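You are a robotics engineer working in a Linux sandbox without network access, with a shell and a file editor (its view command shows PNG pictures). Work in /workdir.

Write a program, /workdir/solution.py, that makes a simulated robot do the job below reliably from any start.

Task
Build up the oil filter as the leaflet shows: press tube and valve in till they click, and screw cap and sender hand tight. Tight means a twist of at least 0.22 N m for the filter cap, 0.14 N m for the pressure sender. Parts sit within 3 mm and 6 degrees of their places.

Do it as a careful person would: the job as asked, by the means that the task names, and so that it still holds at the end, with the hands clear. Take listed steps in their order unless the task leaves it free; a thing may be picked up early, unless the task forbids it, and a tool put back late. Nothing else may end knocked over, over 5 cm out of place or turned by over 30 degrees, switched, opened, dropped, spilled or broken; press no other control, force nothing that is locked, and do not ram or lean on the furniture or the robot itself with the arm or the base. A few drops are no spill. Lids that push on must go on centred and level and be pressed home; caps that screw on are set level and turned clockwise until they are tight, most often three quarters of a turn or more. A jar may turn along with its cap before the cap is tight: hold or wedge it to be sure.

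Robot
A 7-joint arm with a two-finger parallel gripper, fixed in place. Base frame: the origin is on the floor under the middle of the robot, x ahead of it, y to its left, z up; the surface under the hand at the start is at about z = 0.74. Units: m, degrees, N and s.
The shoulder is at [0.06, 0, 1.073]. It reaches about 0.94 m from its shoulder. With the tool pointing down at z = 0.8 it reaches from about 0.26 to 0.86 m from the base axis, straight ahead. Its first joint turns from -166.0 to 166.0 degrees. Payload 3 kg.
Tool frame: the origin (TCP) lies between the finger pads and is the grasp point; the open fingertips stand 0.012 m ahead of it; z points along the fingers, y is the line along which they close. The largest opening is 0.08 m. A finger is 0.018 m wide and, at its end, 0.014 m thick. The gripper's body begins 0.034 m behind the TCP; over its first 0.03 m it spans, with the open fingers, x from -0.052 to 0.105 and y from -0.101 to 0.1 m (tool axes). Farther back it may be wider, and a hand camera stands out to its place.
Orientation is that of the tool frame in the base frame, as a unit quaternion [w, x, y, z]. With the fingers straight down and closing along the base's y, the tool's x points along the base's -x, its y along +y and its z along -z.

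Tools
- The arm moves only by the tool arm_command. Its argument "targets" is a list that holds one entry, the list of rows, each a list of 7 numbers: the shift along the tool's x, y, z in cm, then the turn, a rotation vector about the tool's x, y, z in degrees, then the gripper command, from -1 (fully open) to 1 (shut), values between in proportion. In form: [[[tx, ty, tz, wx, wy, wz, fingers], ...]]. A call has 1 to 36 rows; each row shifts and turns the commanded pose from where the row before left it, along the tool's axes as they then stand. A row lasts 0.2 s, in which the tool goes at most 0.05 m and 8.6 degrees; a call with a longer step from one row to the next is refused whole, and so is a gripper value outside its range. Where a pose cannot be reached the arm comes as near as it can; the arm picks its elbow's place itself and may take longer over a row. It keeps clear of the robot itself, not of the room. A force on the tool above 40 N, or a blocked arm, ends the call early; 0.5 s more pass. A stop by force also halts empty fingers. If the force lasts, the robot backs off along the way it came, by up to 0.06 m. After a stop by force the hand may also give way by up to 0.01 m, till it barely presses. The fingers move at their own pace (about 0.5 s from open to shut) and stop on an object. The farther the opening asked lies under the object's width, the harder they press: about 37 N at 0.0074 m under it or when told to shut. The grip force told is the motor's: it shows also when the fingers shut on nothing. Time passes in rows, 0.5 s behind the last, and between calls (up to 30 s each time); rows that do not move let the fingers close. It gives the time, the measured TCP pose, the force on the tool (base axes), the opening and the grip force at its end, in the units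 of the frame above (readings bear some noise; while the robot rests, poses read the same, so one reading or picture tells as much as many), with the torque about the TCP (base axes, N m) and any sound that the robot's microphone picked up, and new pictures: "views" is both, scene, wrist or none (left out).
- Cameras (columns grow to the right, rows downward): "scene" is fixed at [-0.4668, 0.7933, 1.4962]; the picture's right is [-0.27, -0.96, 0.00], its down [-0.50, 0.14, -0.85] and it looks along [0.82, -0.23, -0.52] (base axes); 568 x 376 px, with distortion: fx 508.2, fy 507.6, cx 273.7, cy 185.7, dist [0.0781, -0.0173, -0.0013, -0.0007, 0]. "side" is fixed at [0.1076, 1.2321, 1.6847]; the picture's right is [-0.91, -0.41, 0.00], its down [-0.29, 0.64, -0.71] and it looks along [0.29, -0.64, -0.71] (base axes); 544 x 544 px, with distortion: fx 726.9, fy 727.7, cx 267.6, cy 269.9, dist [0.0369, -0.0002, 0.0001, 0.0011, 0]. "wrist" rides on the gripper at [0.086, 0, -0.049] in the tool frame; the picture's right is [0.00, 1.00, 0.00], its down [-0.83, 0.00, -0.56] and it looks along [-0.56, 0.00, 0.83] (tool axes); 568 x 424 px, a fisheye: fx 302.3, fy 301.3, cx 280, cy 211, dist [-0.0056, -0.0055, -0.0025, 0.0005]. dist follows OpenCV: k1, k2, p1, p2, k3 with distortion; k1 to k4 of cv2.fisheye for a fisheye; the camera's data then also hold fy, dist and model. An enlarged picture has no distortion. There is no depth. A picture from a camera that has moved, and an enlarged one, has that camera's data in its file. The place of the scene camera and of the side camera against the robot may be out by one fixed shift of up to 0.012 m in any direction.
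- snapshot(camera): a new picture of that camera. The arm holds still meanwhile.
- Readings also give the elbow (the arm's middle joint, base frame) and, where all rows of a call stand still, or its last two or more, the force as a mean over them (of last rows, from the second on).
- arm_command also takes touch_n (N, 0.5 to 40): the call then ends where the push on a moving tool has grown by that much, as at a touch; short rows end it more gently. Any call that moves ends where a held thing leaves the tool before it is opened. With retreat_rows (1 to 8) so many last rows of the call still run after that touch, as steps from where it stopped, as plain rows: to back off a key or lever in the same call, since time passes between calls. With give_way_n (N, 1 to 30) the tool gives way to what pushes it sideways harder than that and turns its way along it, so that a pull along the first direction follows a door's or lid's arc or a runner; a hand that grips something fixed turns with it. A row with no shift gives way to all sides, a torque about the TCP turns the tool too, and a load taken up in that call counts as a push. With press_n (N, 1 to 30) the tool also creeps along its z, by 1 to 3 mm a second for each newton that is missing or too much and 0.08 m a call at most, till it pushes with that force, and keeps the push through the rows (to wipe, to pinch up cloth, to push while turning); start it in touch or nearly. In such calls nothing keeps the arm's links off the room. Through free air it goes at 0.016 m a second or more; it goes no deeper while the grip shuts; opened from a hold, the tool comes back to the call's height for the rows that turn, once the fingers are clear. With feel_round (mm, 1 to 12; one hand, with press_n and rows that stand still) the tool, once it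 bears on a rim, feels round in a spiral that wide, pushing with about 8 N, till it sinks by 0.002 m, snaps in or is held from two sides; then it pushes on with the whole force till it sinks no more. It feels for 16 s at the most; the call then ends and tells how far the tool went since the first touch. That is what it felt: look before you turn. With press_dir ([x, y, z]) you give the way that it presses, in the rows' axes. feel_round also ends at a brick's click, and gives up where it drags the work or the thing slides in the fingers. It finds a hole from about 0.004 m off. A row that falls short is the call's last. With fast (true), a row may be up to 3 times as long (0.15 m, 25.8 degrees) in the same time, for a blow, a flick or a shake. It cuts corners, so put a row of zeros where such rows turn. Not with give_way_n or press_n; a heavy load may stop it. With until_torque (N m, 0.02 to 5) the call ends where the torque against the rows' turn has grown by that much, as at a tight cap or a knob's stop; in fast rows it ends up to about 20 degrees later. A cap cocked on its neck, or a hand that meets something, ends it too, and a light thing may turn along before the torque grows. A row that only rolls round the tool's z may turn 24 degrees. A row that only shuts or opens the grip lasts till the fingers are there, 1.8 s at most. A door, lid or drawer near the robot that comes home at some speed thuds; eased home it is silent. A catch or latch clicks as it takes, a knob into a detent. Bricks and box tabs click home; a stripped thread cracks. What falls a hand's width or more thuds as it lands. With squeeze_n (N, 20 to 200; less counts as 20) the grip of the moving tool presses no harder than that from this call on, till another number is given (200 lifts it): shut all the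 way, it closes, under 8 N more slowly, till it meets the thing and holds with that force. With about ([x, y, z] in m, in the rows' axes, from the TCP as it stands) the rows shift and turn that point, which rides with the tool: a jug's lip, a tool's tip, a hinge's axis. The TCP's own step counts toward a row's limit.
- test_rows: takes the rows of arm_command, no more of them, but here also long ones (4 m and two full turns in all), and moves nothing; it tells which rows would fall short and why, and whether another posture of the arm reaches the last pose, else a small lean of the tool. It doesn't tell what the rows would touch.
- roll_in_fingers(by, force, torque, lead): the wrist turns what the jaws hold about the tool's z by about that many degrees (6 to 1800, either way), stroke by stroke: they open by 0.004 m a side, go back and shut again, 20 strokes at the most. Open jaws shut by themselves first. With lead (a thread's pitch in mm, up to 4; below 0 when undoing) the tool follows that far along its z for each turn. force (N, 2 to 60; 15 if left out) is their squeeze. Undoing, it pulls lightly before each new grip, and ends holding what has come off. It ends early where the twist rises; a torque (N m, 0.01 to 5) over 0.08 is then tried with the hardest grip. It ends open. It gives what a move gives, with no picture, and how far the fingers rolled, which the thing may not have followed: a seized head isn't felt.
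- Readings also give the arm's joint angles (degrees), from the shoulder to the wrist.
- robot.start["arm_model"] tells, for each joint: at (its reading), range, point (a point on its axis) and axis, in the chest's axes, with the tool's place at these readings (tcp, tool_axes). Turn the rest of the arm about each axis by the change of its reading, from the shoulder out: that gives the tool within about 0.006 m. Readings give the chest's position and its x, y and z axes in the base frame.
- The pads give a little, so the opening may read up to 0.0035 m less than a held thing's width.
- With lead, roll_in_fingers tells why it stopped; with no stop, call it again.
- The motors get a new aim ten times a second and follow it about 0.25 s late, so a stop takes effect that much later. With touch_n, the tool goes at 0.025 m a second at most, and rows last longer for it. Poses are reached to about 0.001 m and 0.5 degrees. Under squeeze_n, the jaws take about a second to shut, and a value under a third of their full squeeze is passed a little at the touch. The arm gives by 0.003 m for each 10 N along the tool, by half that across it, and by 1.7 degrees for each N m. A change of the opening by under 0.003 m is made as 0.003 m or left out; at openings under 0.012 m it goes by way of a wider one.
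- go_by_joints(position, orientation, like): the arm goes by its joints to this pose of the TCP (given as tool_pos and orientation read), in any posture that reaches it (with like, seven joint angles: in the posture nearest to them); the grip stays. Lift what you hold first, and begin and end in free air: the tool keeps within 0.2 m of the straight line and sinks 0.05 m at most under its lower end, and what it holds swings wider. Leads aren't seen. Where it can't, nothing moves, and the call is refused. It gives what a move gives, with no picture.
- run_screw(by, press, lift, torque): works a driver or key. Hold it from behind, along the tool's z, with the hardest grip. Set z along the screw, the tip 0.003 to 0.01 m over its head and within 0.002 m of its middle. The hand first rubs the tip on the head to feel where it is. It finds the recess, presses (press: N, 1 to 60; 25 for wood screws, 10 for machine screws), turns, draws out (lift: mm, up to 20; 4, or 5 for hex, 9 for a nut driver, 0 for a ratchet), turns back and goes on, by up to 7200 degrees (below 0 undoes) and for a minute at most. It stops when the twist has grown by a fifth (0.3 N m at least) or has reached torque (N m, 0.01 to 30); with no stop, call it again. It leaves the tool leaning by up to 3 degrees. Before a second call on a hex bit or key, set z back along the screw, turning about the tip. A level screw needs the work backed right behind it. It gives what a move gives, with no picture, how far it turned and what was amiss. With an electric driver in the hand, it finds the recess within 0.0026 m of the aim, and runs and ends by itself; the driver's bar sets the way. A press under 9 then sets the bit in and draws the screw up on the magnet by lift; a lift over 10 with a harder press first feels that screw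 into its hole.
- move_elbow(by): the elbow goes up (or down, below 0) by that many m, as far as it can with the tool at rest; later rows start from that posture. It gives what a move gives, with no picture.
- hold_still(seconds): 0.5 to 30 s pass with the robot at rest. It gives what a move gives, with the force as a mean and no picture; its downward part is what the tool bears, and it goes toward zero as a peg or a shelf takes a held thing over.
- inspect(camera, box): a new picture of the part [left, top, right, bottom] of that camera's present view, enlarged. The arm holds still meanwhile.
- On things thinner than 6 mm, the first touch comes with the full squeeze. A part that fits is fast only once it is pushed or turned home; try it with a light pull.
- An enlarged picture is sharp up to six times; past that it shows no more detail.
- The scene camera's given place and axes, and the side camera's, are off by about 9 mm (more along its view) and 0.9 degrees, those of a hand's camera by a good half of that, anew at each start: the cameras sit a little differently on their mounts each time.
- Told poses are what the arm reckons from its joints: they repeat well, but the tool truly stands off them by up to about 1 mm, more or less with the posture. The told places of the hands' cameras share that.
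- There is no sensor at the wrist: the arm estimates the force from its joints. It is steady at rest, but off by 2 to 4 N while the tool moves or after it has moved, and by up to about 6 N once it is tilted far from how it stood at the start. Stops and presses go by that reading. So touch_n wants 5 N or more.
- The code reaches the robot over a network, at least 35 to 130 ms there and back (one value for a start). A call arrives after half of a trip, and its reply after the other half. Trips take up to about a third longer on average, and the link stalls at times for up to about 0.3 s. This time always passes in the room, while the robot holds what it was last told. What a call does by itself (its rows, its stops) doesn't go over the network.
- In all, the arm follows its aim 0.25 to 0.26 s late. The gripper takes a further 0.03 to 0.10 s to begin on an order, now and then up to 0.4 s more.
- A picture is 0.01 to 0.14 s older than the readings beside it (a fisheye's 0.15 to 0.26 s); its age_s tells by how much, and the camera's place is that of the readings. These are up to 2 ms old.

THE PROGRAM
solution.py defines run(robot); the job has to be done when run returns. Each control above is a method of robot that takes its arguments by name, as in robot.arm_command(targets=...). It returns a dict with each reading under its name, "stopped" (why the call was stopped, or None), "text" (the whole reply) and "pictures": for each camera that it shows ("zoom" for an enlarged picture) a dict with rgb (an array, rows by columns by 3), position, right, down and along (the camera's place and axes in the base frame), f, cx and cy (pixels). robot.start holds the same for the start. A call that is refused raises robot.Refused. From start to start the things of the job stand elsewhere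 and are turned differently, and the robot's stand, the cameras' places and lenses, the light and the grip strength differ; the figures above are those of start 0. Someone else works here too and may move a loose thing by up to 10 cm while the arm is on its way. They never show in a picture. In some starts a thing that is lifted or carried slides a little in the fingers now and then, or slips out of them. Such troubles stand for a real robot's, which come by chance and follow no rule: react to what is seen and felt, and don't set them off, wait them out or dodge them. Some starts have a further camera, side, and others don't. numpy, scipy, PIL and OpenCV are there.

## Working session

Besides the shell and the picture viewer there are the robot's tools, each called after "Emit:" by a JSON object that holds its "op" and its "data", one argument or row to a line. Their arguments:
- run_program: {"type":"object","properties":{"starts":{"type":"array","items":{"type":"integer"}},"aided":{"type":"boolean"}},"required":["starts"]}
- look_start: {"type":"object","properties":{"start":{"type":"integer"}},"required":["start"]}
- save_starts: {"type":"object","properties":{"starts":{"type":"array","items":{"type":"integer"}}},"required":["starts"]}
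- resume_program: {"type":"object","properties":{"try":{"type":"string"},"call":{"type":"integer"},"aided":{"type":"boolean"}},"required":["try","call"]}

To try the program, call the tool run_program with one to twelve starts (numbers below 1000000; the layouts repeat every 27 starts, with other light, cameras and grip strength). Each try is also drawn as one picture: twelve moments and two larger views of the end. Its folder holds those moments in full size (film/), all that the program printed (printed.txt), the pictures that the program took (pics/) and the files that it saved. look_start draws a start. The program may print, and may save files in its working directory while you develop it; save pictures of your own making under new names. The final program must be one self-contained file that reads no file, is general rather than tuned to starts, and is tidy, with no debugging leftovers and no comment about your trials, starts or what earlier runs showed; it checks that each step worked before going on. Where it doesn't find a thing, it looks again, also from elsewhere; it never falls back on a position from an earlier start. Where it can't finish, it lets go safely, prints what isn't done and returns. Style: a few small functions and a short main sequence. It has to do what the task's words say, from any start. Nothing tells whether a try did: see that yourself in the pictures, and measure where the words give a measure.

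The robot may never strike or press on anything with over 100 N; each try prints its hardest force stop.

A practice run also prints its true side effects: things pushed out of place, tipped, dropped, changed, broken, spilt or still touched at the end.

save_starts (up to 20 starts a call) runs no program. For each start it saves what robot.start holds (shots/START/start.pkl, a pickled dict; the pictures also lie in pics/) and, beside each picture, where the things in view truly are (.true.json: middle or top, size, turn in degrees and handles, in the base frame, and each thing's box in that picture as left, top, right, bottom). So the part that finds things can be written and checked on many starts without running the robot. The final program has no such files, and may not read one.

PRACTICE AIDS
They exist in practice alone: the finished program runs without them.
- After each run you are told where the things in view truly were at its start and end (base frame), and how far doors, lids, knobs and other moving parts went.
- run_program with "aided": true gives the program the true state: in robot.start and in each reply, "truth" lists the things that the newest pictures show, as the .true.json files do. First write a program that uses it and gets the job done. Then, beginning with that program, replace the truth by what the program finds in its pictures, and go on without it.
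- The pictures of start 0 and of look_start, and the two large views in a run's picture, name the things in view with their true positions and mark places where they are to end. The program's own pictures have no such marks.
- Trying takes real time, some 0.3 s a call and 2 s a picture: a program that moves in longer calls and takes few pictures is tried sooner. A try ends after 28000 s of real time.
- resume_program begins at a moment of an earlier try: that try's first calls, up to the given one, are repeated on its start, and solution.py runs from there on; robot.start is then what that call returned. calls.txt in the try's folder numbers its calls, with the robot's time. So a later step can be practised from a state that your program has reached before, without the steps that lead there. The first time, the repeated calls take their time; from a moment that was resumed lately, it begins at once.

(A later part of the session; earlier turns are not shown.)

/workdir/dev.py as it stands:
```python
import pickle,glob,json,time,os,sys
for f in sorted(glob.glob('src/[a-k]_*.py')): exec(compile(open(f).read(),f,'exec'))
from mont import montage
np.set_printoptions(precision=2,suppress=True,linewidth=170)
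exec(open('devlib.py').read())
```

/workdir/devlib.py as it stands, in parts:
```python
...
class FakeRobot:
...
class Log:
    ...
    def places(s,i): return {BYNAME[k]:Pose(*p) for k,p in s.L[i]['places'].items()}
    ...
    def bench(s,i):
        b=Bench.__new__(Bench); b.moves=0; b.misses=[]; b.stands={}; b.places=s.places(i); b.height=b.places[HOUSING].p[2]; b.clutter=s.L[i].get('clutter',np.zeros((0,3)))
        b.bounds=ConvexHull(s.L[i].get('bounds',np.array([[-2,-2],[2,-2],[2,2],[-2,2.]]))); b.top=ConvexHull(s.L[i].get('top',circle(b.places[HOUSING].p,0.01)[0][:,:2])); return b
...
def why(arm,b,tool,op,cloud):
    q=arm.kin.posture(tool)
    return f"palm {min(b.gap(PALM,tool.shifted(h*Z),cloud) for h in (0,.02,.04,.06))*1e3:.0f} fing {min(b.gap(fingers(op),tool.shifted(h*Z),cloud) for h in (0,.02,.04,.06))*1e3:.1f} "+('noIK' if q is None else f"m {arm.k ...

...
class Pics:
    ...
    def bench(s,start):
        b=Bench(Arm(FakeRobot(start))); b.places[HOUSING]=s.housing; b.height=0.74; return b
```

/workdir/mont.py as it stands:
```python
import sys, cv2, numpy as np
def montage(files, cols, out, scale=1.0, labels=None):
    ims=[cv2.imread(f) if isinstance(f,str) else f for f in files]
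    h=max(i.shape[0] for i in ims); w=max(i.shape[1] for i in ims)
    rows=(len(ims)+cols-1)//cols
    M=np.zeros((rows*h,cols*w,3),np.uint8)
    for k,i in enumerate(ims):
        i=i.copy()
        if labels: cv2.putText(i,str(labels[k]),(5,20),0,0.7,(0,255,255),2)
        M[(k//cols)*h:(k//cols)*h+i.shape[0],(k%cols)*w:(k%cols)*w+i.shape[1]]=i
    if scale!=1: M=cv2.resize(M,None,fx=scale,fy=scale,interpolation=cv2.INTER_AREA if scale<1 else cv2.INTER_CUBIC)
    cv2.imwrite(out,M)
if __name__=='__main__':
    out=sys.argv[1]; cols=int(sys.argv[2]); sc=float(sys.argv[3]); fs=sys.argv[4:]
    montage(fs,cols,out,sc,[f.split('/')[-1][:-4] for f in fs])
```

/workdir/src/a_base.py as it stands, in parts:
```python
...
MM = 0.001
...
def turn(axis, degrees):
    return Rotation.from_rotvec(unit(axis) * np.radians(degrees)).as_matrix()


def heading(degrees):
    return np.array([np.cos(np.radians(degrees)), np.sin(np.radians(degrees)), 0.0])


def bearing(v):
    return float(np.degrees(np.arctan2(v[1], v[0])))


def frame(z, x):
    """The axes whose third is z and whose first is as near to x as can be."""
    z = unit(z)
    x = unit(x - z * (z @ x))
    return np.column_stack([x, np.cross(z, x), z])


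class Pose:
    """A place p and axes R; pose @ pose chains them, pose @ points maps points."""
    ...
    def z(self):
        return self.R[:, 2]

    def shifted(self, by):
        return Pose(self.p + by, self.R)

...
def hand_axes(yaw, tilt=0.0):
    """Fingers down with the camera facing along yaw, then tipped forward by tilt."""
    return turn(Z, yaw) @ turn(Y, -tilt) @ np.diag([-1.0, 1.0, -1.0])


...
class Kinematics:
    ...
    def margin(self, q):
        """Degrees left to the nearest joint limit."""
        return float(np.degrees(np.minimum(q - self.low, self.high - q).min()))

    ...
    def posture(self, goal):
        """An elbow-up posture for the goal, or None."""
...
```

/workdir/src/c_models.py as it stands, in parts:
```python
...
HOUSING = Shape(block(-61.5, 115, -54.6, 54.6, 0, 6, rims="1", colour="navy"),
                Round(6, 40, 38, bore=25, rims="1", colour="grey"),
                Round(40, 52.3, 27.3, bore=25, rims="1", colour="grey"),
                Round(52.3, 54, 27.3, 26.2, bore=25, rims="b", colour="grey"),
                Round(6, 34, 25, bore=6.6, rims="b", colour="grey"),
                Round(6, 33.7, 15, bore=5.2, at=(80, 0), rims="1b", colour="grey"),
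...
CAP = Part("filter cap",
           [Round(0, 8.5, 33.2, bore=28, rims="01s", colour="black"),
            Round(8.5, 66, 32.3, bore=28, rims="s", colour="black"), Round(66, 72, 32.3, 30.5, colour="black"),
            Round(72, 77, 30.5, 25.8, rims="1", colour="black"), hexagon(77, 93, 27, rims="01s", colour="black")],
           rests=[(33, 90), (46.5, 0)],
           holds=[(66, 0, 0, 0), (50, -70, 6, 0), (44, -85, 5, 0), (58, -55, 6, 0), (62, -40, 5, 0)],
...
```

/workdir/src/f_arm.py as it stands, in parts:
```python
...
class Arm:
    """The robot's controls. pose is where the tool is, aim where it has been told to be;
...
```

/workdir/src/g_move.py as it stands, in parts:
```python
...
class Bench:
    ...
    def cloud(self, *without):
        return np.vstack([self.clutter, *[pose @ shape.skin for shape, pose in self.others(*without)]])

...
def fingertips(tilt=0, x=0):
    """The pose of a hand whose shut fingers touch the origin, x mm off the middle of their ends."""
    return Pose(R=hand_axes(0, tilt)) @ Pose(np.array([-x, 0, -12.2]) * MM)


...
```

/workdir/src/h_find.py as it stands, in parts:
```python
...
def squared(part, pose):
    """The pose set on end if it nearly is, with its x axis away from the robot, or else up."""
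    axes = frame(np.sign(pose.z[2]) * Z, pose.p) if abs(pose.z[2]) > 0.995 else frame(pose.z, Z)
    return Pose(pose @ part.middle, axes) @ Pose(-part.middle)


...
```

Emit:
{"op": "run_program", "data": {
  "starts": [411,500,501,502,503,504,505,506,507,508,511,519]
}}

```text
start 411: the program ran to its end; ended at 1400 s after 560 calls; force stops 0; side effects: none; picture: runs/056_start411/film.png
truly, at the start (base frame, m): filter element middle [0.28, 0.53, 0.771], turned 56.0 degrees; sealing ring middle [0.569, 0.373, 0.766], turned -41.0 degrees; centre tube middle [0.616, 0.463, 0.783], turned -41.0 degrees; bypass valve middle [0.461, 0.581, 0.757], turned 163.0 degrees; filter cap middle [0.383, 0.75, 0.773], turned -109.0 degrees; pressure sender middle [0.429, 0.534, 0.757], turned -145.0 degrees
truly, at the end (base frame, m): filter element middle [0.406, 0.598, 0.807], turned 45.0 degrees; sealing ring middle [0.406, 0.598, 0.782], turned 79.0 degrees; centre tube middle [0.406, 0.598, 0.803], turned -22.0 degrees; bypass valve middle [0.406, 0.598, 0.842], turned -113.0 degrees; filter cap middle [0.406, 0.598, 0.831], turned -19.0 degrees; pressure sender middle [0.463, 0.541, 0.79], turned -170.0 degrees; parts board middle [0.595, 0.403, 0.752], turned -41.0 degrees; leaflet middle [0.664, 0.752, 0.873], turned -36.0 degrees; slim relay middle [0.123, 0.822, 0.763], turned -45.0 degrees; cube relay middle [0.163, 0.862, 0.763], turned -45.0 degrees
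the filter is built up

start 500: the program ran to its end; ended at 850 s after 407 calls; force stops 0; side effects: none; picture: runs/056_start500/film.png
truly, at the start (base frame, m): filter element middle [0.492, 0.661, 0.771], turned -105.0 degrees; sealing ring middle [0.542, 0.402, 0.766], turned -48.0 degrees; centre tube middle [0.599, 0.486, 0.783], turned -48.0 degrees; bypass valve middle [0.613, 0.58, 0.751], turned 102.0 degrees; filter cap middle [0.272, 0.755, 0.773], turned -134.0 degrees; pressure sender middle [0.647, 0.535, 0.751], turned -17.0 degrees
truly, at the end (base frame, m): filter element middle [0.407, 0.598, 0.807], turned -102.0 degrees; sealing ring middle [0.407, 0.597, 0.782], turned 12.0 degrees; centre tube middle [0.407, 0.598, 0.803], turned -31.0 degrees; bypass valve middle [0.407, 0.598, 0.842], turned 113.0 degrees; filter cap middle [0.407, 0.598, 0.831], turned -20.0 degrees; pressure sender middle [0.463, 0.541, 0.79], turned -119.0 degrees; parts board middle [0.571, 0.428, 0.752], turned -48.0 degrees; leaflet middle [0.65, 0.812, 0.873], turned -45.0 degrees; slim relay middle [0.124, 0.822, 0.763], turned -45.0 degrees; cube relay middle [0.163, 0.862, 0.763], turned -45.0 degrees
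filter element: the hand met something
the filter is built up

start 501: the program ran to its end; ended at 892 s after 398 calls; force stops 0; side effects: none; picture: runs/056_start501/film.png
truly, at the start (base frame, m): filter element middle [0.32, 0.6, 0.771], turned 168.0 degrees; sealing ring middle [0.638, 0.364, 0.766], turned -23.0 degrees; centre tube middle [0.654, 0.464, 0.783], turned -23.0 degrees; bypass valve middle [0.731, 0.52, 0.751], turned 138.0 degrees; filter cap middle [0.599, 0.603, 0.773], turned 86.0 degrees; pressure sender middle [0.468, 0.381, 0.751], turned -119.0 degrees; slim relay middle [0.159, 0.787, 0.763], turned -45.0 degrees
truly, at the end (base frame, m): filter element middle [0.442, 0.563, 0.807], turned 149.0 degrees; sealing ring middle [0.442, 0.563, 0.782], turned -9.0 degrees; centre tube middle [0.442, 0.562, 0.803], turned -5.0 degrees; bypass valve middle [0.442, 0.562, 0.842], turned -15.0 degrees; filter cap middle [0.442, 0.562, 0.831], turned 3.0 degrees; pressure sender middle [0.498, 0.506, 0.79], turned -154.0 degrees; parts board middle [0.653, 0.401, 0.752], turned -23.0 degrees; leaflet middle [0.685, 0.777, 0.873], turned -45.0 degrees; slim relay middle [0.159, 0.787, 0.763], turned -45.0 degrees; cube relay middle [0.198, 0.827, 0.763], turned -45.0 degrees; fuse puller middle [0.238, 0.866, 0.765], turned -45.0 degrees
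the filter is built up

start 502: the program ran to its end; ended at 935 s after 438 calls; force stops 0; side effects: none; picture: runs/056_start502/film.png
truly, at the start (base frame, m): filter element middle [0.238, 0.489, 0.771], turned -149.0 degrees; sealing ring middle [0.626, 0.255, 0.766], turned -60.0 degrees; centre tube middle [0.7, 0.325, 0.783], turned -60.0 degrees; bypass valve middle [0.563, 0.503, 0.751], turned -105.0 degrees; filter cap middle [0.39, 0.287, 0.773], turned -38.0 degrees; pressure sender middle [0.805, 0.249, 0.751], turned 107.0 degrees
truly, at the end (base frame, m): filter element middle [0.512, 0.421, 0.807], turned -173.0 degrees; sealing ring middle [0.513, 0.42, 0.782], turned 8.0 degrees; centre tube middle [0.512, 0.421, 0.803], turned -44.0 degrees; bypass valve middle [0.512, 0.421, 0.842], turned -86.0 degrees; filter cap middle [0.512, 0.421, 0.831], turned -14.0 degrees; pressure sender middle [0.569, 0.364, 0.79], turned 162.0 degrees; parts board middle [0.66, 0.275, 0.752], turned -60.0 degrees; leaflet middle [0.776, 0.599, 0.873], turned -47.0 degrees; slim relay middle [0.23, 0.646, 0.763], turned -45.0 degrees; cube relay middle [0.269, 0.685, 0.763], turned -45.0 degrees; fuse puller middle [0.309, 0.725, 0.765], turned -45.0 degrees
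filter element: it is no longer where it was
the filter is built up

start 503: the program ran to its end; ended at 1081 s after 569 calls; force stops 0; side effects: none; picture: runs/056_start503/film.png
truly, at the start (base frame, m): filter element middle [0.48, 0.699, 0.771], turned -109.0 degrees; sealing ring middle [0.668, 0.315, 0.766], turned -50.0 degrees; centre tube middle [0.727, 0.398, 0.783], turned -50.0 degrees; bypass valve middle [0.649, 0.524, 0.751], turned -116.0 degrees; filter cap middle [0.516, 0.573, 0.773], turned 56.0 degrees; pressure sender middle [0.76, 0.178, 0.751], turned -156.0 degrees
truly, at the end (base frame, m): filter element middle [0.548, 0.457, 0.807], turned -125.0 degrees; sealing ring middle [0.548, 0.456, 0.782], turned 36.0 degrees; centre tube middle [0.548, 0.456, 0.803], turned -39.0 degrees; bypass valve middle [0.548, 0.456, 0.842], turned 96.0 degrees; filter cap middle [0.548, 0.456, 0.831], turned 116.0 degrees; pressure sender middle [0.604, 0.4, 0.79], turned 163.0 degrees; parts board middle [0.698, 0.341, 0.752], turned -50.0 degrees; leaflet middle [0.805, 0.617, 0.873], turned -46.0 degrees; slim relay middle [0.265, 0.681, 0.763], turned -45.0 degrees; cube relay middle [0.304, 0.721, 0.763], turned -45.0 degrees; fuse puller middle [0.344, 0.76, 0.765], turned -45.0 degrees
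the filter is built up

start 504: the program ran to its end; ended at 1913 s after 656 calls; force stops 0; side effects: filter tube on the floor; picture: runs/056_start504/film.png
truly, at the start (base frame, m): filter element middle [0.599, 0.609, 0.771], turned -91.0 degrees; sealing ring middle [0.568, 0.338, 0.766], turned -40.0 degrees; centre tube middle [0.614, 0.429, 0.783], turned -40.0 degrees; bypass valve middle [0.462, 0.676, 0.751], turned 56.0 degrees; filter cap middle [0.331, 0.421, 0.773], turned -65.0 degrees; pressure sender middle [0.516, 0.438, 0.751], turned 169.0 degrees; slim relay middle [0.159, 0.787, 0.763], turned -45.0 degrees; cube relay middle [0.122, 0.824, 0.763], turned -45.0 degrees; cube relay middle [0.199, 0.827, 0.763], turned -45.0 degrees
truly, at the end (base frame, m): filter element middle [0.599, 0.609, 0.771], turned -91.0 degrees; sealing ring middle [0.568, 0.338, 0.766], turned -40.0 degrees; centre tube middle [-0.058, 1.064, 0.009], turned -16.0 degrees; bypass valve middle [0.462, 0.676, 0.751], turned 56.0 degrees; filter cap middle [0.331, 0.421, 0.773], turned -65.0 degrees; pressure sender middle [0.282, 0.683, 0.751], turned -22.0 degrees; parts board middle [0.594, 0.369, 0.752], turned -40.0 degrees; leaflet middle [0.644, 0.786, 0.873], turned -44.0 degrees; slim relay middle [0.159, 0.787, 0.763], turned -45.0 degrees; cube relay middle [0.199, 0.827, 0.763], turned -45.0 degrees; fuse puller middle [0.238, 0.866, 0.765], turned -45.0 degrees; relay carrier middle [0.18, 0.845, 0.748], turned -45.0 degrees; cube relay middle [0.122, 0.824, 0.763], turned -45.0 degrees; slim relay middle [0.162, 0.863, 0.763], turned -45.0 degrees; cube relay middle [0.202, 0.903, 0.763], turned -45.0 degrees
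centre tube: the arm was stopped on its way: the held thing left the tool; the commanded pose is now the measured one
centre tube: the centre tube was not found
centre tube: the centre tube was not found
centre tube: the centre tube was not found
centre tube: the centre tube was not found
centre tube: the centre tube was not found
centre tube: the centre tube was not found
centre tube: the centre tube was not found
centre tube: the centre tube was not found
centre tube: the centre tube was not found
the tube or the valve has not been heard to click home
not done: centre tube, filter element, bypass valve, sealing ring, filter cap, pressure sender

start 505: the program ran to its end; ended at 1098 s after 473 calls; force stops 0; side effects: none; picture: runs/056_start505/film.png
truly, at the start (base frame, m): filter element middle [0.401, 0.754, 0.771], turned 20.0 degrees; sealing ring middle [0.552, 0.439, 0.766], turned -76.0 degrees; centre tube middle [0.642, 0.487, 0.783], turned -76.0 degrees; bypass valve middle [0.508, 0.597, 0.751], turned -47.0 degrees; filter cap middle [0.35, 0.513, 0.773], turned -76.0 degrees; pressure sender middle [0.478, 0.666, 0.751], turned -71.0 degrees
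truly, at the end (base frame, m): filter element middle [0.406, 0.598, 0.807], turned 13.0 degrees; sealing ring middle [0.407, 0.597, 0.782], turned -66.0 degrees; centre tube middle [0.407, 0.598, 0.803], turned -57.0 degrees; bypass valve middle [0.407, 0.598, 0.842], turned -2.0 degrees; filter cap middle [0.407, 0.598, 0.831], turned -18.0 degrees; pressure sender middle [0.463, 0.541, 0.79], turned -110.0 degrees; parts board middle [0.591, 0.449, 0.752], turned -76.0 degrees; leaflet middle [0.634, 0.811, 0.873], turned -48.0 degrees; slim relay middle [0.124, 0.822, 0.763], turned -45.0 degrees; cube relay middle [0.163, 0.862, 0.763], turned -45.0 degrees
the filter is built up

start 506: the program ran to its end; ended at 1049 s after 505 calls; force stops 0; side effects: none; picture: runs/056_start506/film.png
truly, at the start (base frame, m): filter element middle [0.707, 0.194, 0.771], turned -72.0 degrees; sealing ring middle [0.537, -0.176, 0.766], turned -119.0 degrees; centre tube middle [0.635, -0.204, 0.783], turned -119.0 degrees; bypass valve middle [0.679, 0.085, 0.751], turned -107.0 degrees; filter cap middle [0.581, 0.158, 0.773], turned -35.0 degrees; pressure sender middle [0.454, -0.028, 0.751], turned 52.0 degrees; slim relay middle [0.569, 0.394, 0.763], turned -90.0 degrees; cube relay middle [0.569, 0.446, 0.763], turned -90.0 degrees; cube relay middle [0.625, 0.394, 0.763], turned -90.0 degrees; slim relay middle [0.625, 0.446, 0.763], turned -90.0 degrees; relay carrier middle [0.625, 0.42, 0.748], turned -90.0 degrees; fuse puller middle [0.681, 0.394, 0.765], turned -90.0 degrees; cube relay middle [0.681, 0.446, 0.763], turned -90.0 degrees
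truly, at the end (base frame, m): filter element middle [0.61, 0.035, 0.807], turned -84.0 degrees; sealing ring middle [0.61, 0.035, 0.782], turned -159.0 degrees; centre tube middle [0.61, 0.035, 0.803], turned -98.0 degrees; bypass valve middle [0.61, 0.035, 0.842], turned -95.0 degrees; filter cap middle [0.61, 0.035, 0.831], turned -77.0 degrees; pressure sender middle [0.61, -0.045, 0.79], turned -165.0 degrees; parts board middle [0.572, -0.196, 0.752], turned -119.0 degrees; leaflet middle [0.915, -0.016, 0.873], turned -92.0 degrees; slim relay middle [0.569, 0.394, 0.763], turned -90.0 degrees; cube relay middle [0.625, 0.394, 0.763], turned -90.0 degrees
filter cap: it has slid too far in the fingers
filter cap: it has slid too far in the fingers
filter cap: it slipped out of the fingers
the filter is built up

start 507: the program ran to its end; ended at 907 s after 428 calls; force stops 0; side effects: none; picture: runs/056_start507/film.png
truly, at the start (base frame, m): filter element middle [0.599, 0.6, 0.771], turned 67.0 degrees; sealing ring middle [0.639, 0.401, 0.766], turned -38.0 degrees; centre tube middle [0.681, 0.494, 0.783], turned -38.0 degrees; bypass valve middle [0.69, 0.313, 0.751], turned 76.0 degrees; filter cap middle [0.363, 0.718, 0.773], turned 159.0 degrees; pressure sender middle [0.386, 0.452, 0.751], turned -51.0 degrees; parts board middle [0.664, 0.433, 0.752], turned -38.0 degrees
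truly, at the end (base frame, m): filter element middle [0.477, 0.527, 0.807], turned 50.0 degrees; sealing ring middle [0.477, 0.528, 0.782], turned -135.0 degrees; centre tube middle [0.477, 0.527, 0.803], turned -27.0 degrees; bypass valve middle [0.477, 0.527, 0.842], turned 99.0 degrees; filter cap middle [0.477, 0.527, 0.831], turned -99.0 degrees; pressure sender middle [0.534, 0.47, 0.79], turned 168.0 degrees; parts board middle [0.664, 0.433, 0.752], turned -38.0 degrees; leaflet middle [0.656, 0.79, 0.873], turned -43.0 degrees; slim relay middle [0.194, 0.752, 0.763], turned -45.0 degrees; cube relay middle [0.234, 0.791, 0.763], turned -45.0 degrees; fuse puller middle [0.273, 0.831, 0.765], turned -45.0 degrees
filter cap: it is no longer where it was
the filter is built up

start 508: the program ran to its end; ended at 881 s after 401 calls; force stops 0; side effects: none; picture: runs/056_start508/film.png
truly, at the start (base frame, m): filter element middle [0.418, 0.725, 0.771], turned -139.0 degrees; sealing ring middle [0.576, 0.301, 0.766], turned -26.0 degrees; centre tube middle [0.597, 0.401, 0.783], turned -26.0 degrees; bypass valve middle [0.481, 0.528, 0.757], turned -175.0 degrees; filter cap middle [0.227, 0.396, 0.773], turned -85.0 degrees; pressure sender middle [0.64, 0.481, 0.751], turned 43.0 degrees
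truly, at the end (base frame, m): filter element middle [0.406, 0.527, 0.807], turned -146.0 degrees; sealing ring middle [0.406, 0.527, 0.782], turned 51.0 degrees; centre tube middle [0.406, 0.527, 0.803], turned -3.0 degrees; bypass valve middle [0.406, 0.527, 0.842], turned -170.0 degrees; filter cap middle [0.406, 0.527, 0.831], turned -4.0 degrees; pressure sender middle [0.463, 0.47, 0.79], turned -105.0 degrees; parts board middle [0.593, 0.337, 0.752], turned -26.0 degrees; leaflet middle [0.66, 0.725, 0.873], turned -45.0 degrees; slim relay middle [0.123, 0.752, 0.763], turned -45.0 degrees; cube relay middle [0.163, 0.791, 0.763], turned -45.0 degrees; fuse puller middle [0.203, 0.831, 0.765], turned -45.0 degrees
the filter is built up

start 511: the program ran to its end; ended at 1432 s after 638 calls; force stops 1, the hardest at 46 N; side effects: none; picture: runs/056_start511/film.png
truly, at the start (base frame, m): filter element middle [0.3, 0.541, 0.771], turned -177.0 degrees; sealing ring middle [0.495, 0.38, 0.766], turned -30.0 degrees; centre tube middle [0.523, 0.478, 0.783], turned -30.0 degrees; bypass valve middle [0.553, 0.664, 0.751], turned -39.0 degrees; filter cap middle [0.461, 0.693, 0.773], turned -114.0 degrees; pressure sender middle [0.467, 0.587, 0.757], turned 178.0 degrees; parts board middle [0.515, 0.415, 0.752], turned -30.0 degrees
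truly, at the end (base frame, m): filter element middle [0.407, 0.598, 0.807], turned 178.0 degrees; sealing ring middle [0.406, 0.598, 0.782], turned 34.0 degrees; centre tube middle [0.407, 0.598, 0.803], turned -18.0 degrees; bypass valve middle [0.407, 0.598, 0.842], turned -158.0 degrees; filter cap middle [0.407, 0.598, 0.831], turned -24.0 degrees; pressure sender middle [0.463, 0.541, 0.79], turned -58.0 degrees; parts board middle [0.515, 0.415, 0.752], turned -30.0 degrees; leaflet middle [0.657, 0.79, 0.873], turned -45.0 degrees; slim relay middle [0.124, 0.822, 0.763], turned -45.0 degrees; cube relay middle [0.163, 0.862, 0.763], turned -45.0 degrees
bypass valve: the arm was stopped on its way: the held thing left the tool; the commanded pose is now the measured one
the filter is built up

start 519: the program ran to its end; ended at 2032 s after 693 calls; force stops 0; side effects: none; picture: runs/056_start519/film.png
truly, at the start (base frame, m): filter element middle [0.28, 0.53, 0.771], turned 56.0 degrees; sealing ring middle [0.569, 0.373, 0.766], turned -41.0 degrees; centre tube middle [0.616, 0.463, 0.783], turned -41.0 degrees; bypass valve middle [0.461, 0.581, 0.757], turned 163.0 degrees; filter cap middle [0.383, 0.75, 0.773], turned -109.0 degrees; pressure sender middle [0.429, 0.534, 0.757], turned -145.0 degrees; parts board middle [0.595, 0.403, 0.752], turned -41.0 degrees
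truly, at the end (base frame, m): filter element middle [0.407, 0.598, 0.807], turned 49.0 degrees; sealing ring middle [0.407, 0.598, 0.782], turned -6.0 degrees; centre tube middle [0.407, 0.598, 0.803], turned -23.0 degrees; bypass valve middle [0.407, 0.598, 0.842], turned -153.0 degrees; filter cap middle [0.376, 0.855, 0.774], turned 17.0 degrees; pressure sender middle [0.368, 0.377, 0.751], turned 124.0 degrees; parts board middle [0.595, 0.403, 0.752], turned -41.0 degrees; slim relay middle [0.124, 0.822, 0.763], turned -45.0 degrees; leaflet middle [0.664, 0.751, 0.873], turned -36.0 degrees; cube relay middle [0.163, 0.862, 0.763], turned -45.0 degrees; fuse puller middle [0.203, 0.902, 0.765], turned -45.0 degrees; relay carrier middle [0.145, 0.88, 0.748], turned -45.0 degrees; cube relay middle [0.087, 0.859, 0.763], turned -45.0 degrees; slim relay middle [0.127, 0.899, 0.763], turned -45.0 degrees
filter cap: it is no longer where it was
filter cap: the hand cannot get at it
filter cap: the hand cannot get at it
filter cap: the hand cannot get at it
filter cap: the hand cannot get at it
filter cap: the hand cannot get at it
filter cap: the hand cannot get at it
filter cap: the hand cannot get at it
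filter cap: the hand cannot get at it
filter cap: the hand cannot get at it
not done: filter cap, pressure sender
```

```bash
cd /workdir; cut -c1-200 runs/056_start504/debug.txt | grep -v "^survey [fpsb]" | sed 's/\[pic [0-9]* overview\]//g' | sed -n '10,42p'; echo; cut -c1-200 runs/056_start519/debug.txt | sed -n '/filter cap set_in/,$p' | grep -v "^survey [psb]" | sed 's/\[pic [0-9]* overview\]//g' | head -40
```

```text
touch 807.0 [-1.8 -3.5  8. ]
housing [442.95 562.42 740.8 ] -45.041 [ 2.48 -0.96 -9.8   2.52  0.8  -1.89]
===== centre tube set_in None t 69.342
        survey filter cap (1.41, 90, array([332., 421., 774.])) (1.09, 90, array([325., 437., 774.]))
survey centre tube (1.65, 0, array([616., 429., 783.])) (1.18, 90, array([650., 421., 750.]))
board [0.88, 0.57, 0.53, 0.53, 0.51, 0.49] 49.312
  [pic 11 close_views]  [pic 12 close_views]measure centre tube (1.42, 0) (1.37, 0) (0.63, 90) [614.45 427.34 786.37] 
  [pic 13 close_views]  [pic 14 close_views]measure pressure sender (1.5, 96) (1.48, 96) (1.39, 96) [517.47 436.84 751.82] 
aside pressure sender 0
  [pic 15 close_views]  [pic 16 close_views]measure centre tube (1.44, 0) (1.44, 0) [615.22 428.64 784.83] 
aside centre tube 30
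aside centre tube [0.2  0.56 0.74] 180 1.0 (array([ 0.,  0., 54.]), array([ 0.,  0., -1.]), np.float64(0.017621098106406503))
  [pic 17 pick]hover 0.781 [0.53 0.66 0.  ] 
grip 0.018 0.018 [-0.24 -0.1  -0.23] [ 0.  -1.1  0.7]
        survey filter cap (1.44, 90, array([333., 421., 774.])) (1.09, 90, array([329., 429., 774.]))
survey centre tube (1.31, 0, array([205., 561., 783.])) (0.91, 90, array([702., 597., 750.]))
  [pic 22 close_views]  [pic 23 close_views]measure centre tube (1.3, 0) (1.3, 0) (0.66, 90) [202.78 561.71 781.07] 
  [pic 24 close_views]  [pic 25 close_views]measure pressure sender (1.53, 95) (1.52, 96) (1.49, 96) [518.37 437.43 750.78] 
aside pressure sender 0
drag pressure sender 1.0 [-0.06 -0.06 -0.  ]
        survey filter cap (1.45, 90, array([332., 421., 774.])) (1.09, 90, array([328., 430., 774.]))
survey centre tube (1.31, 0, array([204., 561., 783.])) (0.96, 90, array([707., 602., 750.]))
  [pic 30 close_views]  [pic 31 close_views]measure centre tube (1.37, 0) (1.34, 0) (0.72, 90) [202.66 561.6  777.27] 
  [pic 32 close_views]  [pic 33 close_views]measure pressure sender (1.57, 96) (1.53, 96) (1.48, 96) [461.01 383.34 751.8 ] 
aside pressure sender 6
aside pressure sender [0.28 0.68 0.74] 180 0.479 (array([ 8.5,  0. , 24.5]), array([-1.,  0., -0.]), np.float64(0.04900032548875281))
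  [pic 34 pick]hover 0.951 [-1.31  0.59  0.  ] 
grip 0.049 0.049 [-0.17 -0.1  -0.05] [ 0.4 -0.6  0.8]
        survey filter cap (1.4, 90, array([333., 421., 774.])) (1.01, 90, array([331., 430., 774.]))
survey centre tube (1.37, 0, array([204., 562., 783.])) (0.93, 90, array([707., 601., 750.]))
  [pic 39 close_views]  [pic 40 close_views]measure centre tube (1.46, 0) (1.33, 0) (0.71, 90) [202.21 561.79 779.42] 
plan 1.0 (70, 0, 52, 0)
  [pic 41 pick]hover 0.875 [ 1.35 -1.45  0.  ] 

===== filter cap set_in None t 2150.036
        survey filter cap (1.32, 91, array([393., 773., 773.])) (1.23, 90, array([387., 757., 773.]))
  [pic 124 close_views]  [pic 125 close_views]measure filter cap (1.23, 90) (1.22, 90) (0.96, 92) [382.97 750.68 773.2 ] 
plan 0.883 (71, 20, -14, 70)
  [pic 126 pick]hover 0.084 [ 0.01 -0.8   0.  ] 
TROUBLE it is no longer where it was None
  [pic 127 close_views]  [pic 128 close_views]seat filter cap 0.279 0.068 [ 4.25 -4.9  -6.55] 10.229  -94.165
===== filter cap set_in None t 2213.437
        survey filter cap (1.41, 90, array([379., 854., 773.])) (1.26, 90, array([373., 877., 773.]))
  [pic 133 close_views]  [pic 134 close_views]measure filter cap (1.05, 90) (1.02, 90) (0.76, 90) [376.29 855.06 773.21] 
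measure filter cap (1.02, 90) (0.97, 88) (0.73, 90) [375.53 854.62 775.66] 
  [pic 135 close_views]  [pic 136 close_views]measure filter cap (1.17, 90) (1.11, 90) (0.74, 90) [376.08 854.97 773.18] 
  [pic 137 close_views]  [pic 138 close_views]measure filter cap (1.1, 90) (1.05, 90) (0.78, 90) [376.12 855.14 773.21] 
aside filter cap 0
drag filter cap 0.0 [-0.06 -0.08 -0.  ]
drag filter cap 0.0 [-0.06 -0.08 -0.  ]
drag filter cap 0.0 [-0.06 -0.08 -0.  ]
drag filter cap 0.0 [-0.04 -0.08 -0.  ]
drag filter cap 0.0 [-0.04 -0.08 -0.  ]
drag filter cap 0.0 [-0.04 -0.08 -0.  ]
drag filter cap 0.0 [-0.04 -0.06 -0.  ]
drag filter cap 0.0 [-0.04 -0.06 -0.  ]
drag filter cap 0.0 [-0.04 -0.06 -0.  ]
drag filter cap 0.0 [-0.06 -0.06 -0.  ]
drag filter cap 0.0 [-0.06 -0.06 -0.  ]
drag filter cap 0.0 [-0.06 -0.06 -0.  ]
drag filter cap 0.0 [-0.04 -0.04 -0.  ]
drag filter cap 0.0 [-0.04 -0.04 -0.  ]
drag filter cap 0.0 [-0.04 -0.04 -0.  ]
drag filter cap 0.0 [-0.02 -0.08 -0.  ]
drag filter cap 0.0 [-0.02 -0.08 -0.  ]
drag filter cap 0.0 [-0.02 -0.08 -0.  ]
drag filter cap 0.0 [-0.02  0.   -0.  ]
drag filter cap 0.0 [-0.02  0.   -0.  ]
drag filter cap 0.0 [-0.02  0.   -0.  ]
drag filter cap 0.0 [-0.02  0.02 -0.  ]
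drag filter cap 0.0 [-0.02  0.02 -0.  ]
drag filter cap 0.0 [-0.02  0.02 -0.  ]
drag filter cap 0.0 [-0.08 -0.06 -0.  ]
drag filter cap 0.0 [-0.08 -0.06 -0.  ]
```

View /workdir/runs/056_start519/film.png

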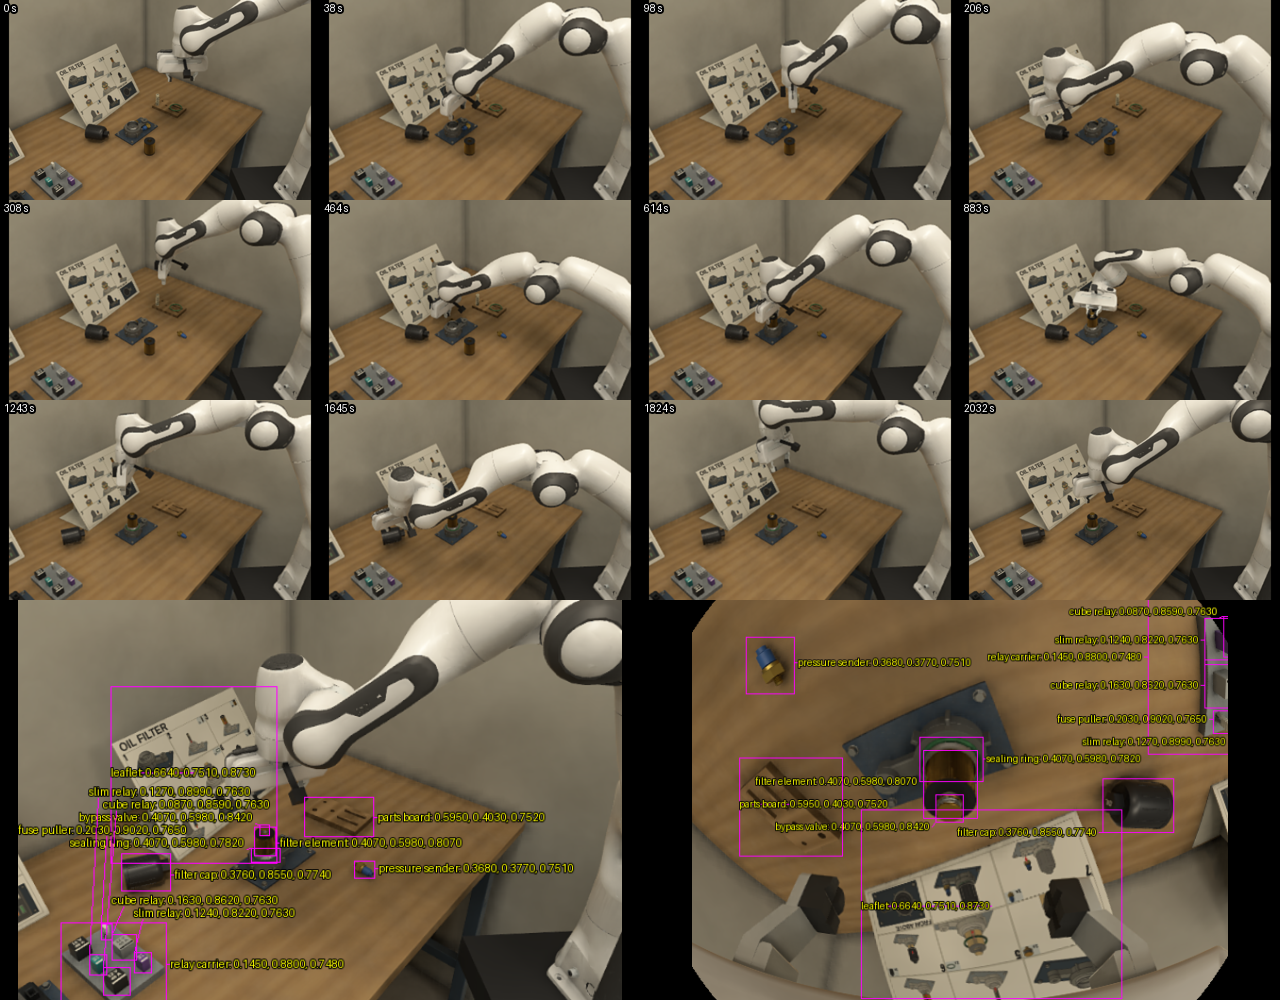

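```bash
cd /workdir; cat > x10.py <<'E'
exec(open('dev.py').read())
L=Log('056_start519'); b=L.bench(139); arm=Arm(FakeRobot(519)); H=b.places[HOUSING]
part=CAP; pose=b.places[part]; cloud=b.cloud(part); print(pose@part.middle,bearing(pose.z),bearing(pose.p))
print(np.degrees(arm.kin.low),np.degrees(arm.kin.high),arm.kin.shoulder)
skin=pose@part.skin; top=skin[skin[:,2]>skin[:,2].max()-1.5*MM].mean(0); print(top)
for tilt in (0,15,30,45,60,70):
    tool=Pose(top,frame(Z,top))@fingertips(tilt,8)
    out=[]
    for lift in (0,0.07):
        g=tool.shifted(lift*Z); q=arm.kin.posture(g); out.append((round(np.linalg.norm(g.p-0.2*g.z-arm.kin.shoulder),3),None if q is None else np.degrees(q).round()))
    print(tilt,out,why(arm,b,tool,0,cloud))
sq=squared(part,pose)
for h in part.holds+part.spare_holds:
    for spin in (-30,-20,-10,0,10,20,30):
        tool=sq@Pose(R=turn(Z,spin))@h
        if tool.z[2]<0.1 and arm.kin.posture(tool) is not None: print(h.p*1e3,h.z,spin,why(arm,b,tool,h.opening,cloud))
# the farthest that the model reaches
best=0
rng=np.random.default_rng(0)
from scipy.optimize import minimize
for tilt in (0,15,30,45,60):
    for r in np.arange(0.8,1.1,0.005):
        g=Pose(r*heading(66)+0.79*Z,hand_axes(66,tilt)); q=arm.kin.posture(g)
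        if q is None or arm.kin.margin(q)<4: print(tilt,round(r,3),np.degrees(last).round(),q is None); break
        last=q
E
python x10.py
```

```text
[0.38 0.86 0.77] -73.30857262713974 68.04011149328683
[-164.  -99. -164.    6. -164.  -33. -209.] [164.  99. 164. 174. 164. 179. 119.] [0.06 0.   1.07]
[0.37 0.87 0.81]
0 [(np.float64(0.936), None), (np.float64(0.934), None)] palm 17 fing 65.5 noIK
15 [(np.float64(0.881), None), (np.float64(0.879), None)] palm 17 fing 65.2 noIK
30 [(np.float64(0.831), None), (np.float64(0.827), None)] palm 19 fing 65.0 noIK
45 [(np.float64(0.79), None), (np.float64(0.783), None)] palm 28 fing 64.7 noIK
60 [(np.float64(0.763), None), (np.float64(0.752), array([73., 80., -8., 41., -5., -1., 14.]))] palm 0 fing 64.5 noIK
70 [(np.float64(0.754), None), (np.float64(0.74), None)] palm -16 fing 64.4 noIK
[ 3.54  0.   68.64] [-0.71  0.   -0.71] 20 palm -17 fing 4.3 m 10 arm 19
[ 3.54  0.   68.64] [-0.71  0.   -0.71] 30 palm -16 fing -3.3 m 10 arm 26
[ 3.54  0.   68.64] [-0.71  0.   -0.71] 20 palm 1 fing 4.3 m 10 arm 24
[ 3.54  0.   68.64] [-0.71  0.   -0.71] 30 palm -5 fing -3.3 m 10 arm 38
[ 1.91  0.   69.72] [-0.38  0.   -0.92] 20 palm -54 fing 4.6 m 4 arm -1
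[ 1.91  0.   69.72] [-0.38  0.   -0.92] 30 palm -50 fing -3.0 m 5 arm 11
[ 1.91  0.   69.72] [-0.38  0.   -0.92] 20 palm -33 fing 4.6 m 4 arm -1
[ 1.91  0.   69.72] [-0.38  0.   -0.92] 30 palm -37 fing -3.0 m 5 arm 11
[ 6.01  0.   71.11] [-0.71  0.   -0.71] 20 palm -15 fing 6.6 m 13 arm 23
[ 6.01  0.   71.11] [-0.71  0.   -0.71] 30 palm -13 fing -1.1 m 12 arm 28
[ 6.01  0.   71.11] [-0.71  0.   -0.71] 20 palm 4 fing 6.6 m 13 arm 30
[ 6.01  0.   71.11] [-0.71  0.   -0.71] 30 palm -3 fing -1.1 m 12 arm 42
[ 3.25  0.   72.95] [-0.38  0.   -0.92] 10 palm -54 fing 2.6 m 7 arm -10
[ 3.25  0.   72.95] [-0.38  0.   -0.92] 20 palm -53 fing 5.8 m 9 arm 3
[ 3.25  0.   72.95] [-0.38  0.   -0.92] 30 palm -49 fing -1.9 m 7 arm 11
[ 3.25  0.   72.95] [-0.38  0.   -0.92] 10 palm -24 fing 2.6 m 7 arm -10
[ 3.25  0.   72.95] [-0.38  0.   -0.92] 20 palm -35 fing 5.8 m 9 arm 3
[ 3.25  0.   72.95] [-0.38  0.   -0.92] 30 palm -38 fing -1.9 m 7 arm 11
0 0.82 [70. 71.  0. 47.  0. 63.  4.] True
15 0.87 [70. 75. -0. 44. -1. 47.  5.] True
30 0.91 [70. 83. -1. 34. -2. 33.  6.] True
45 0.925 [70. 86. -3. 37. -4. 12.  9.] True
60 0.8 [70. 86. -3. 37. -4. 12.  9.] True
```

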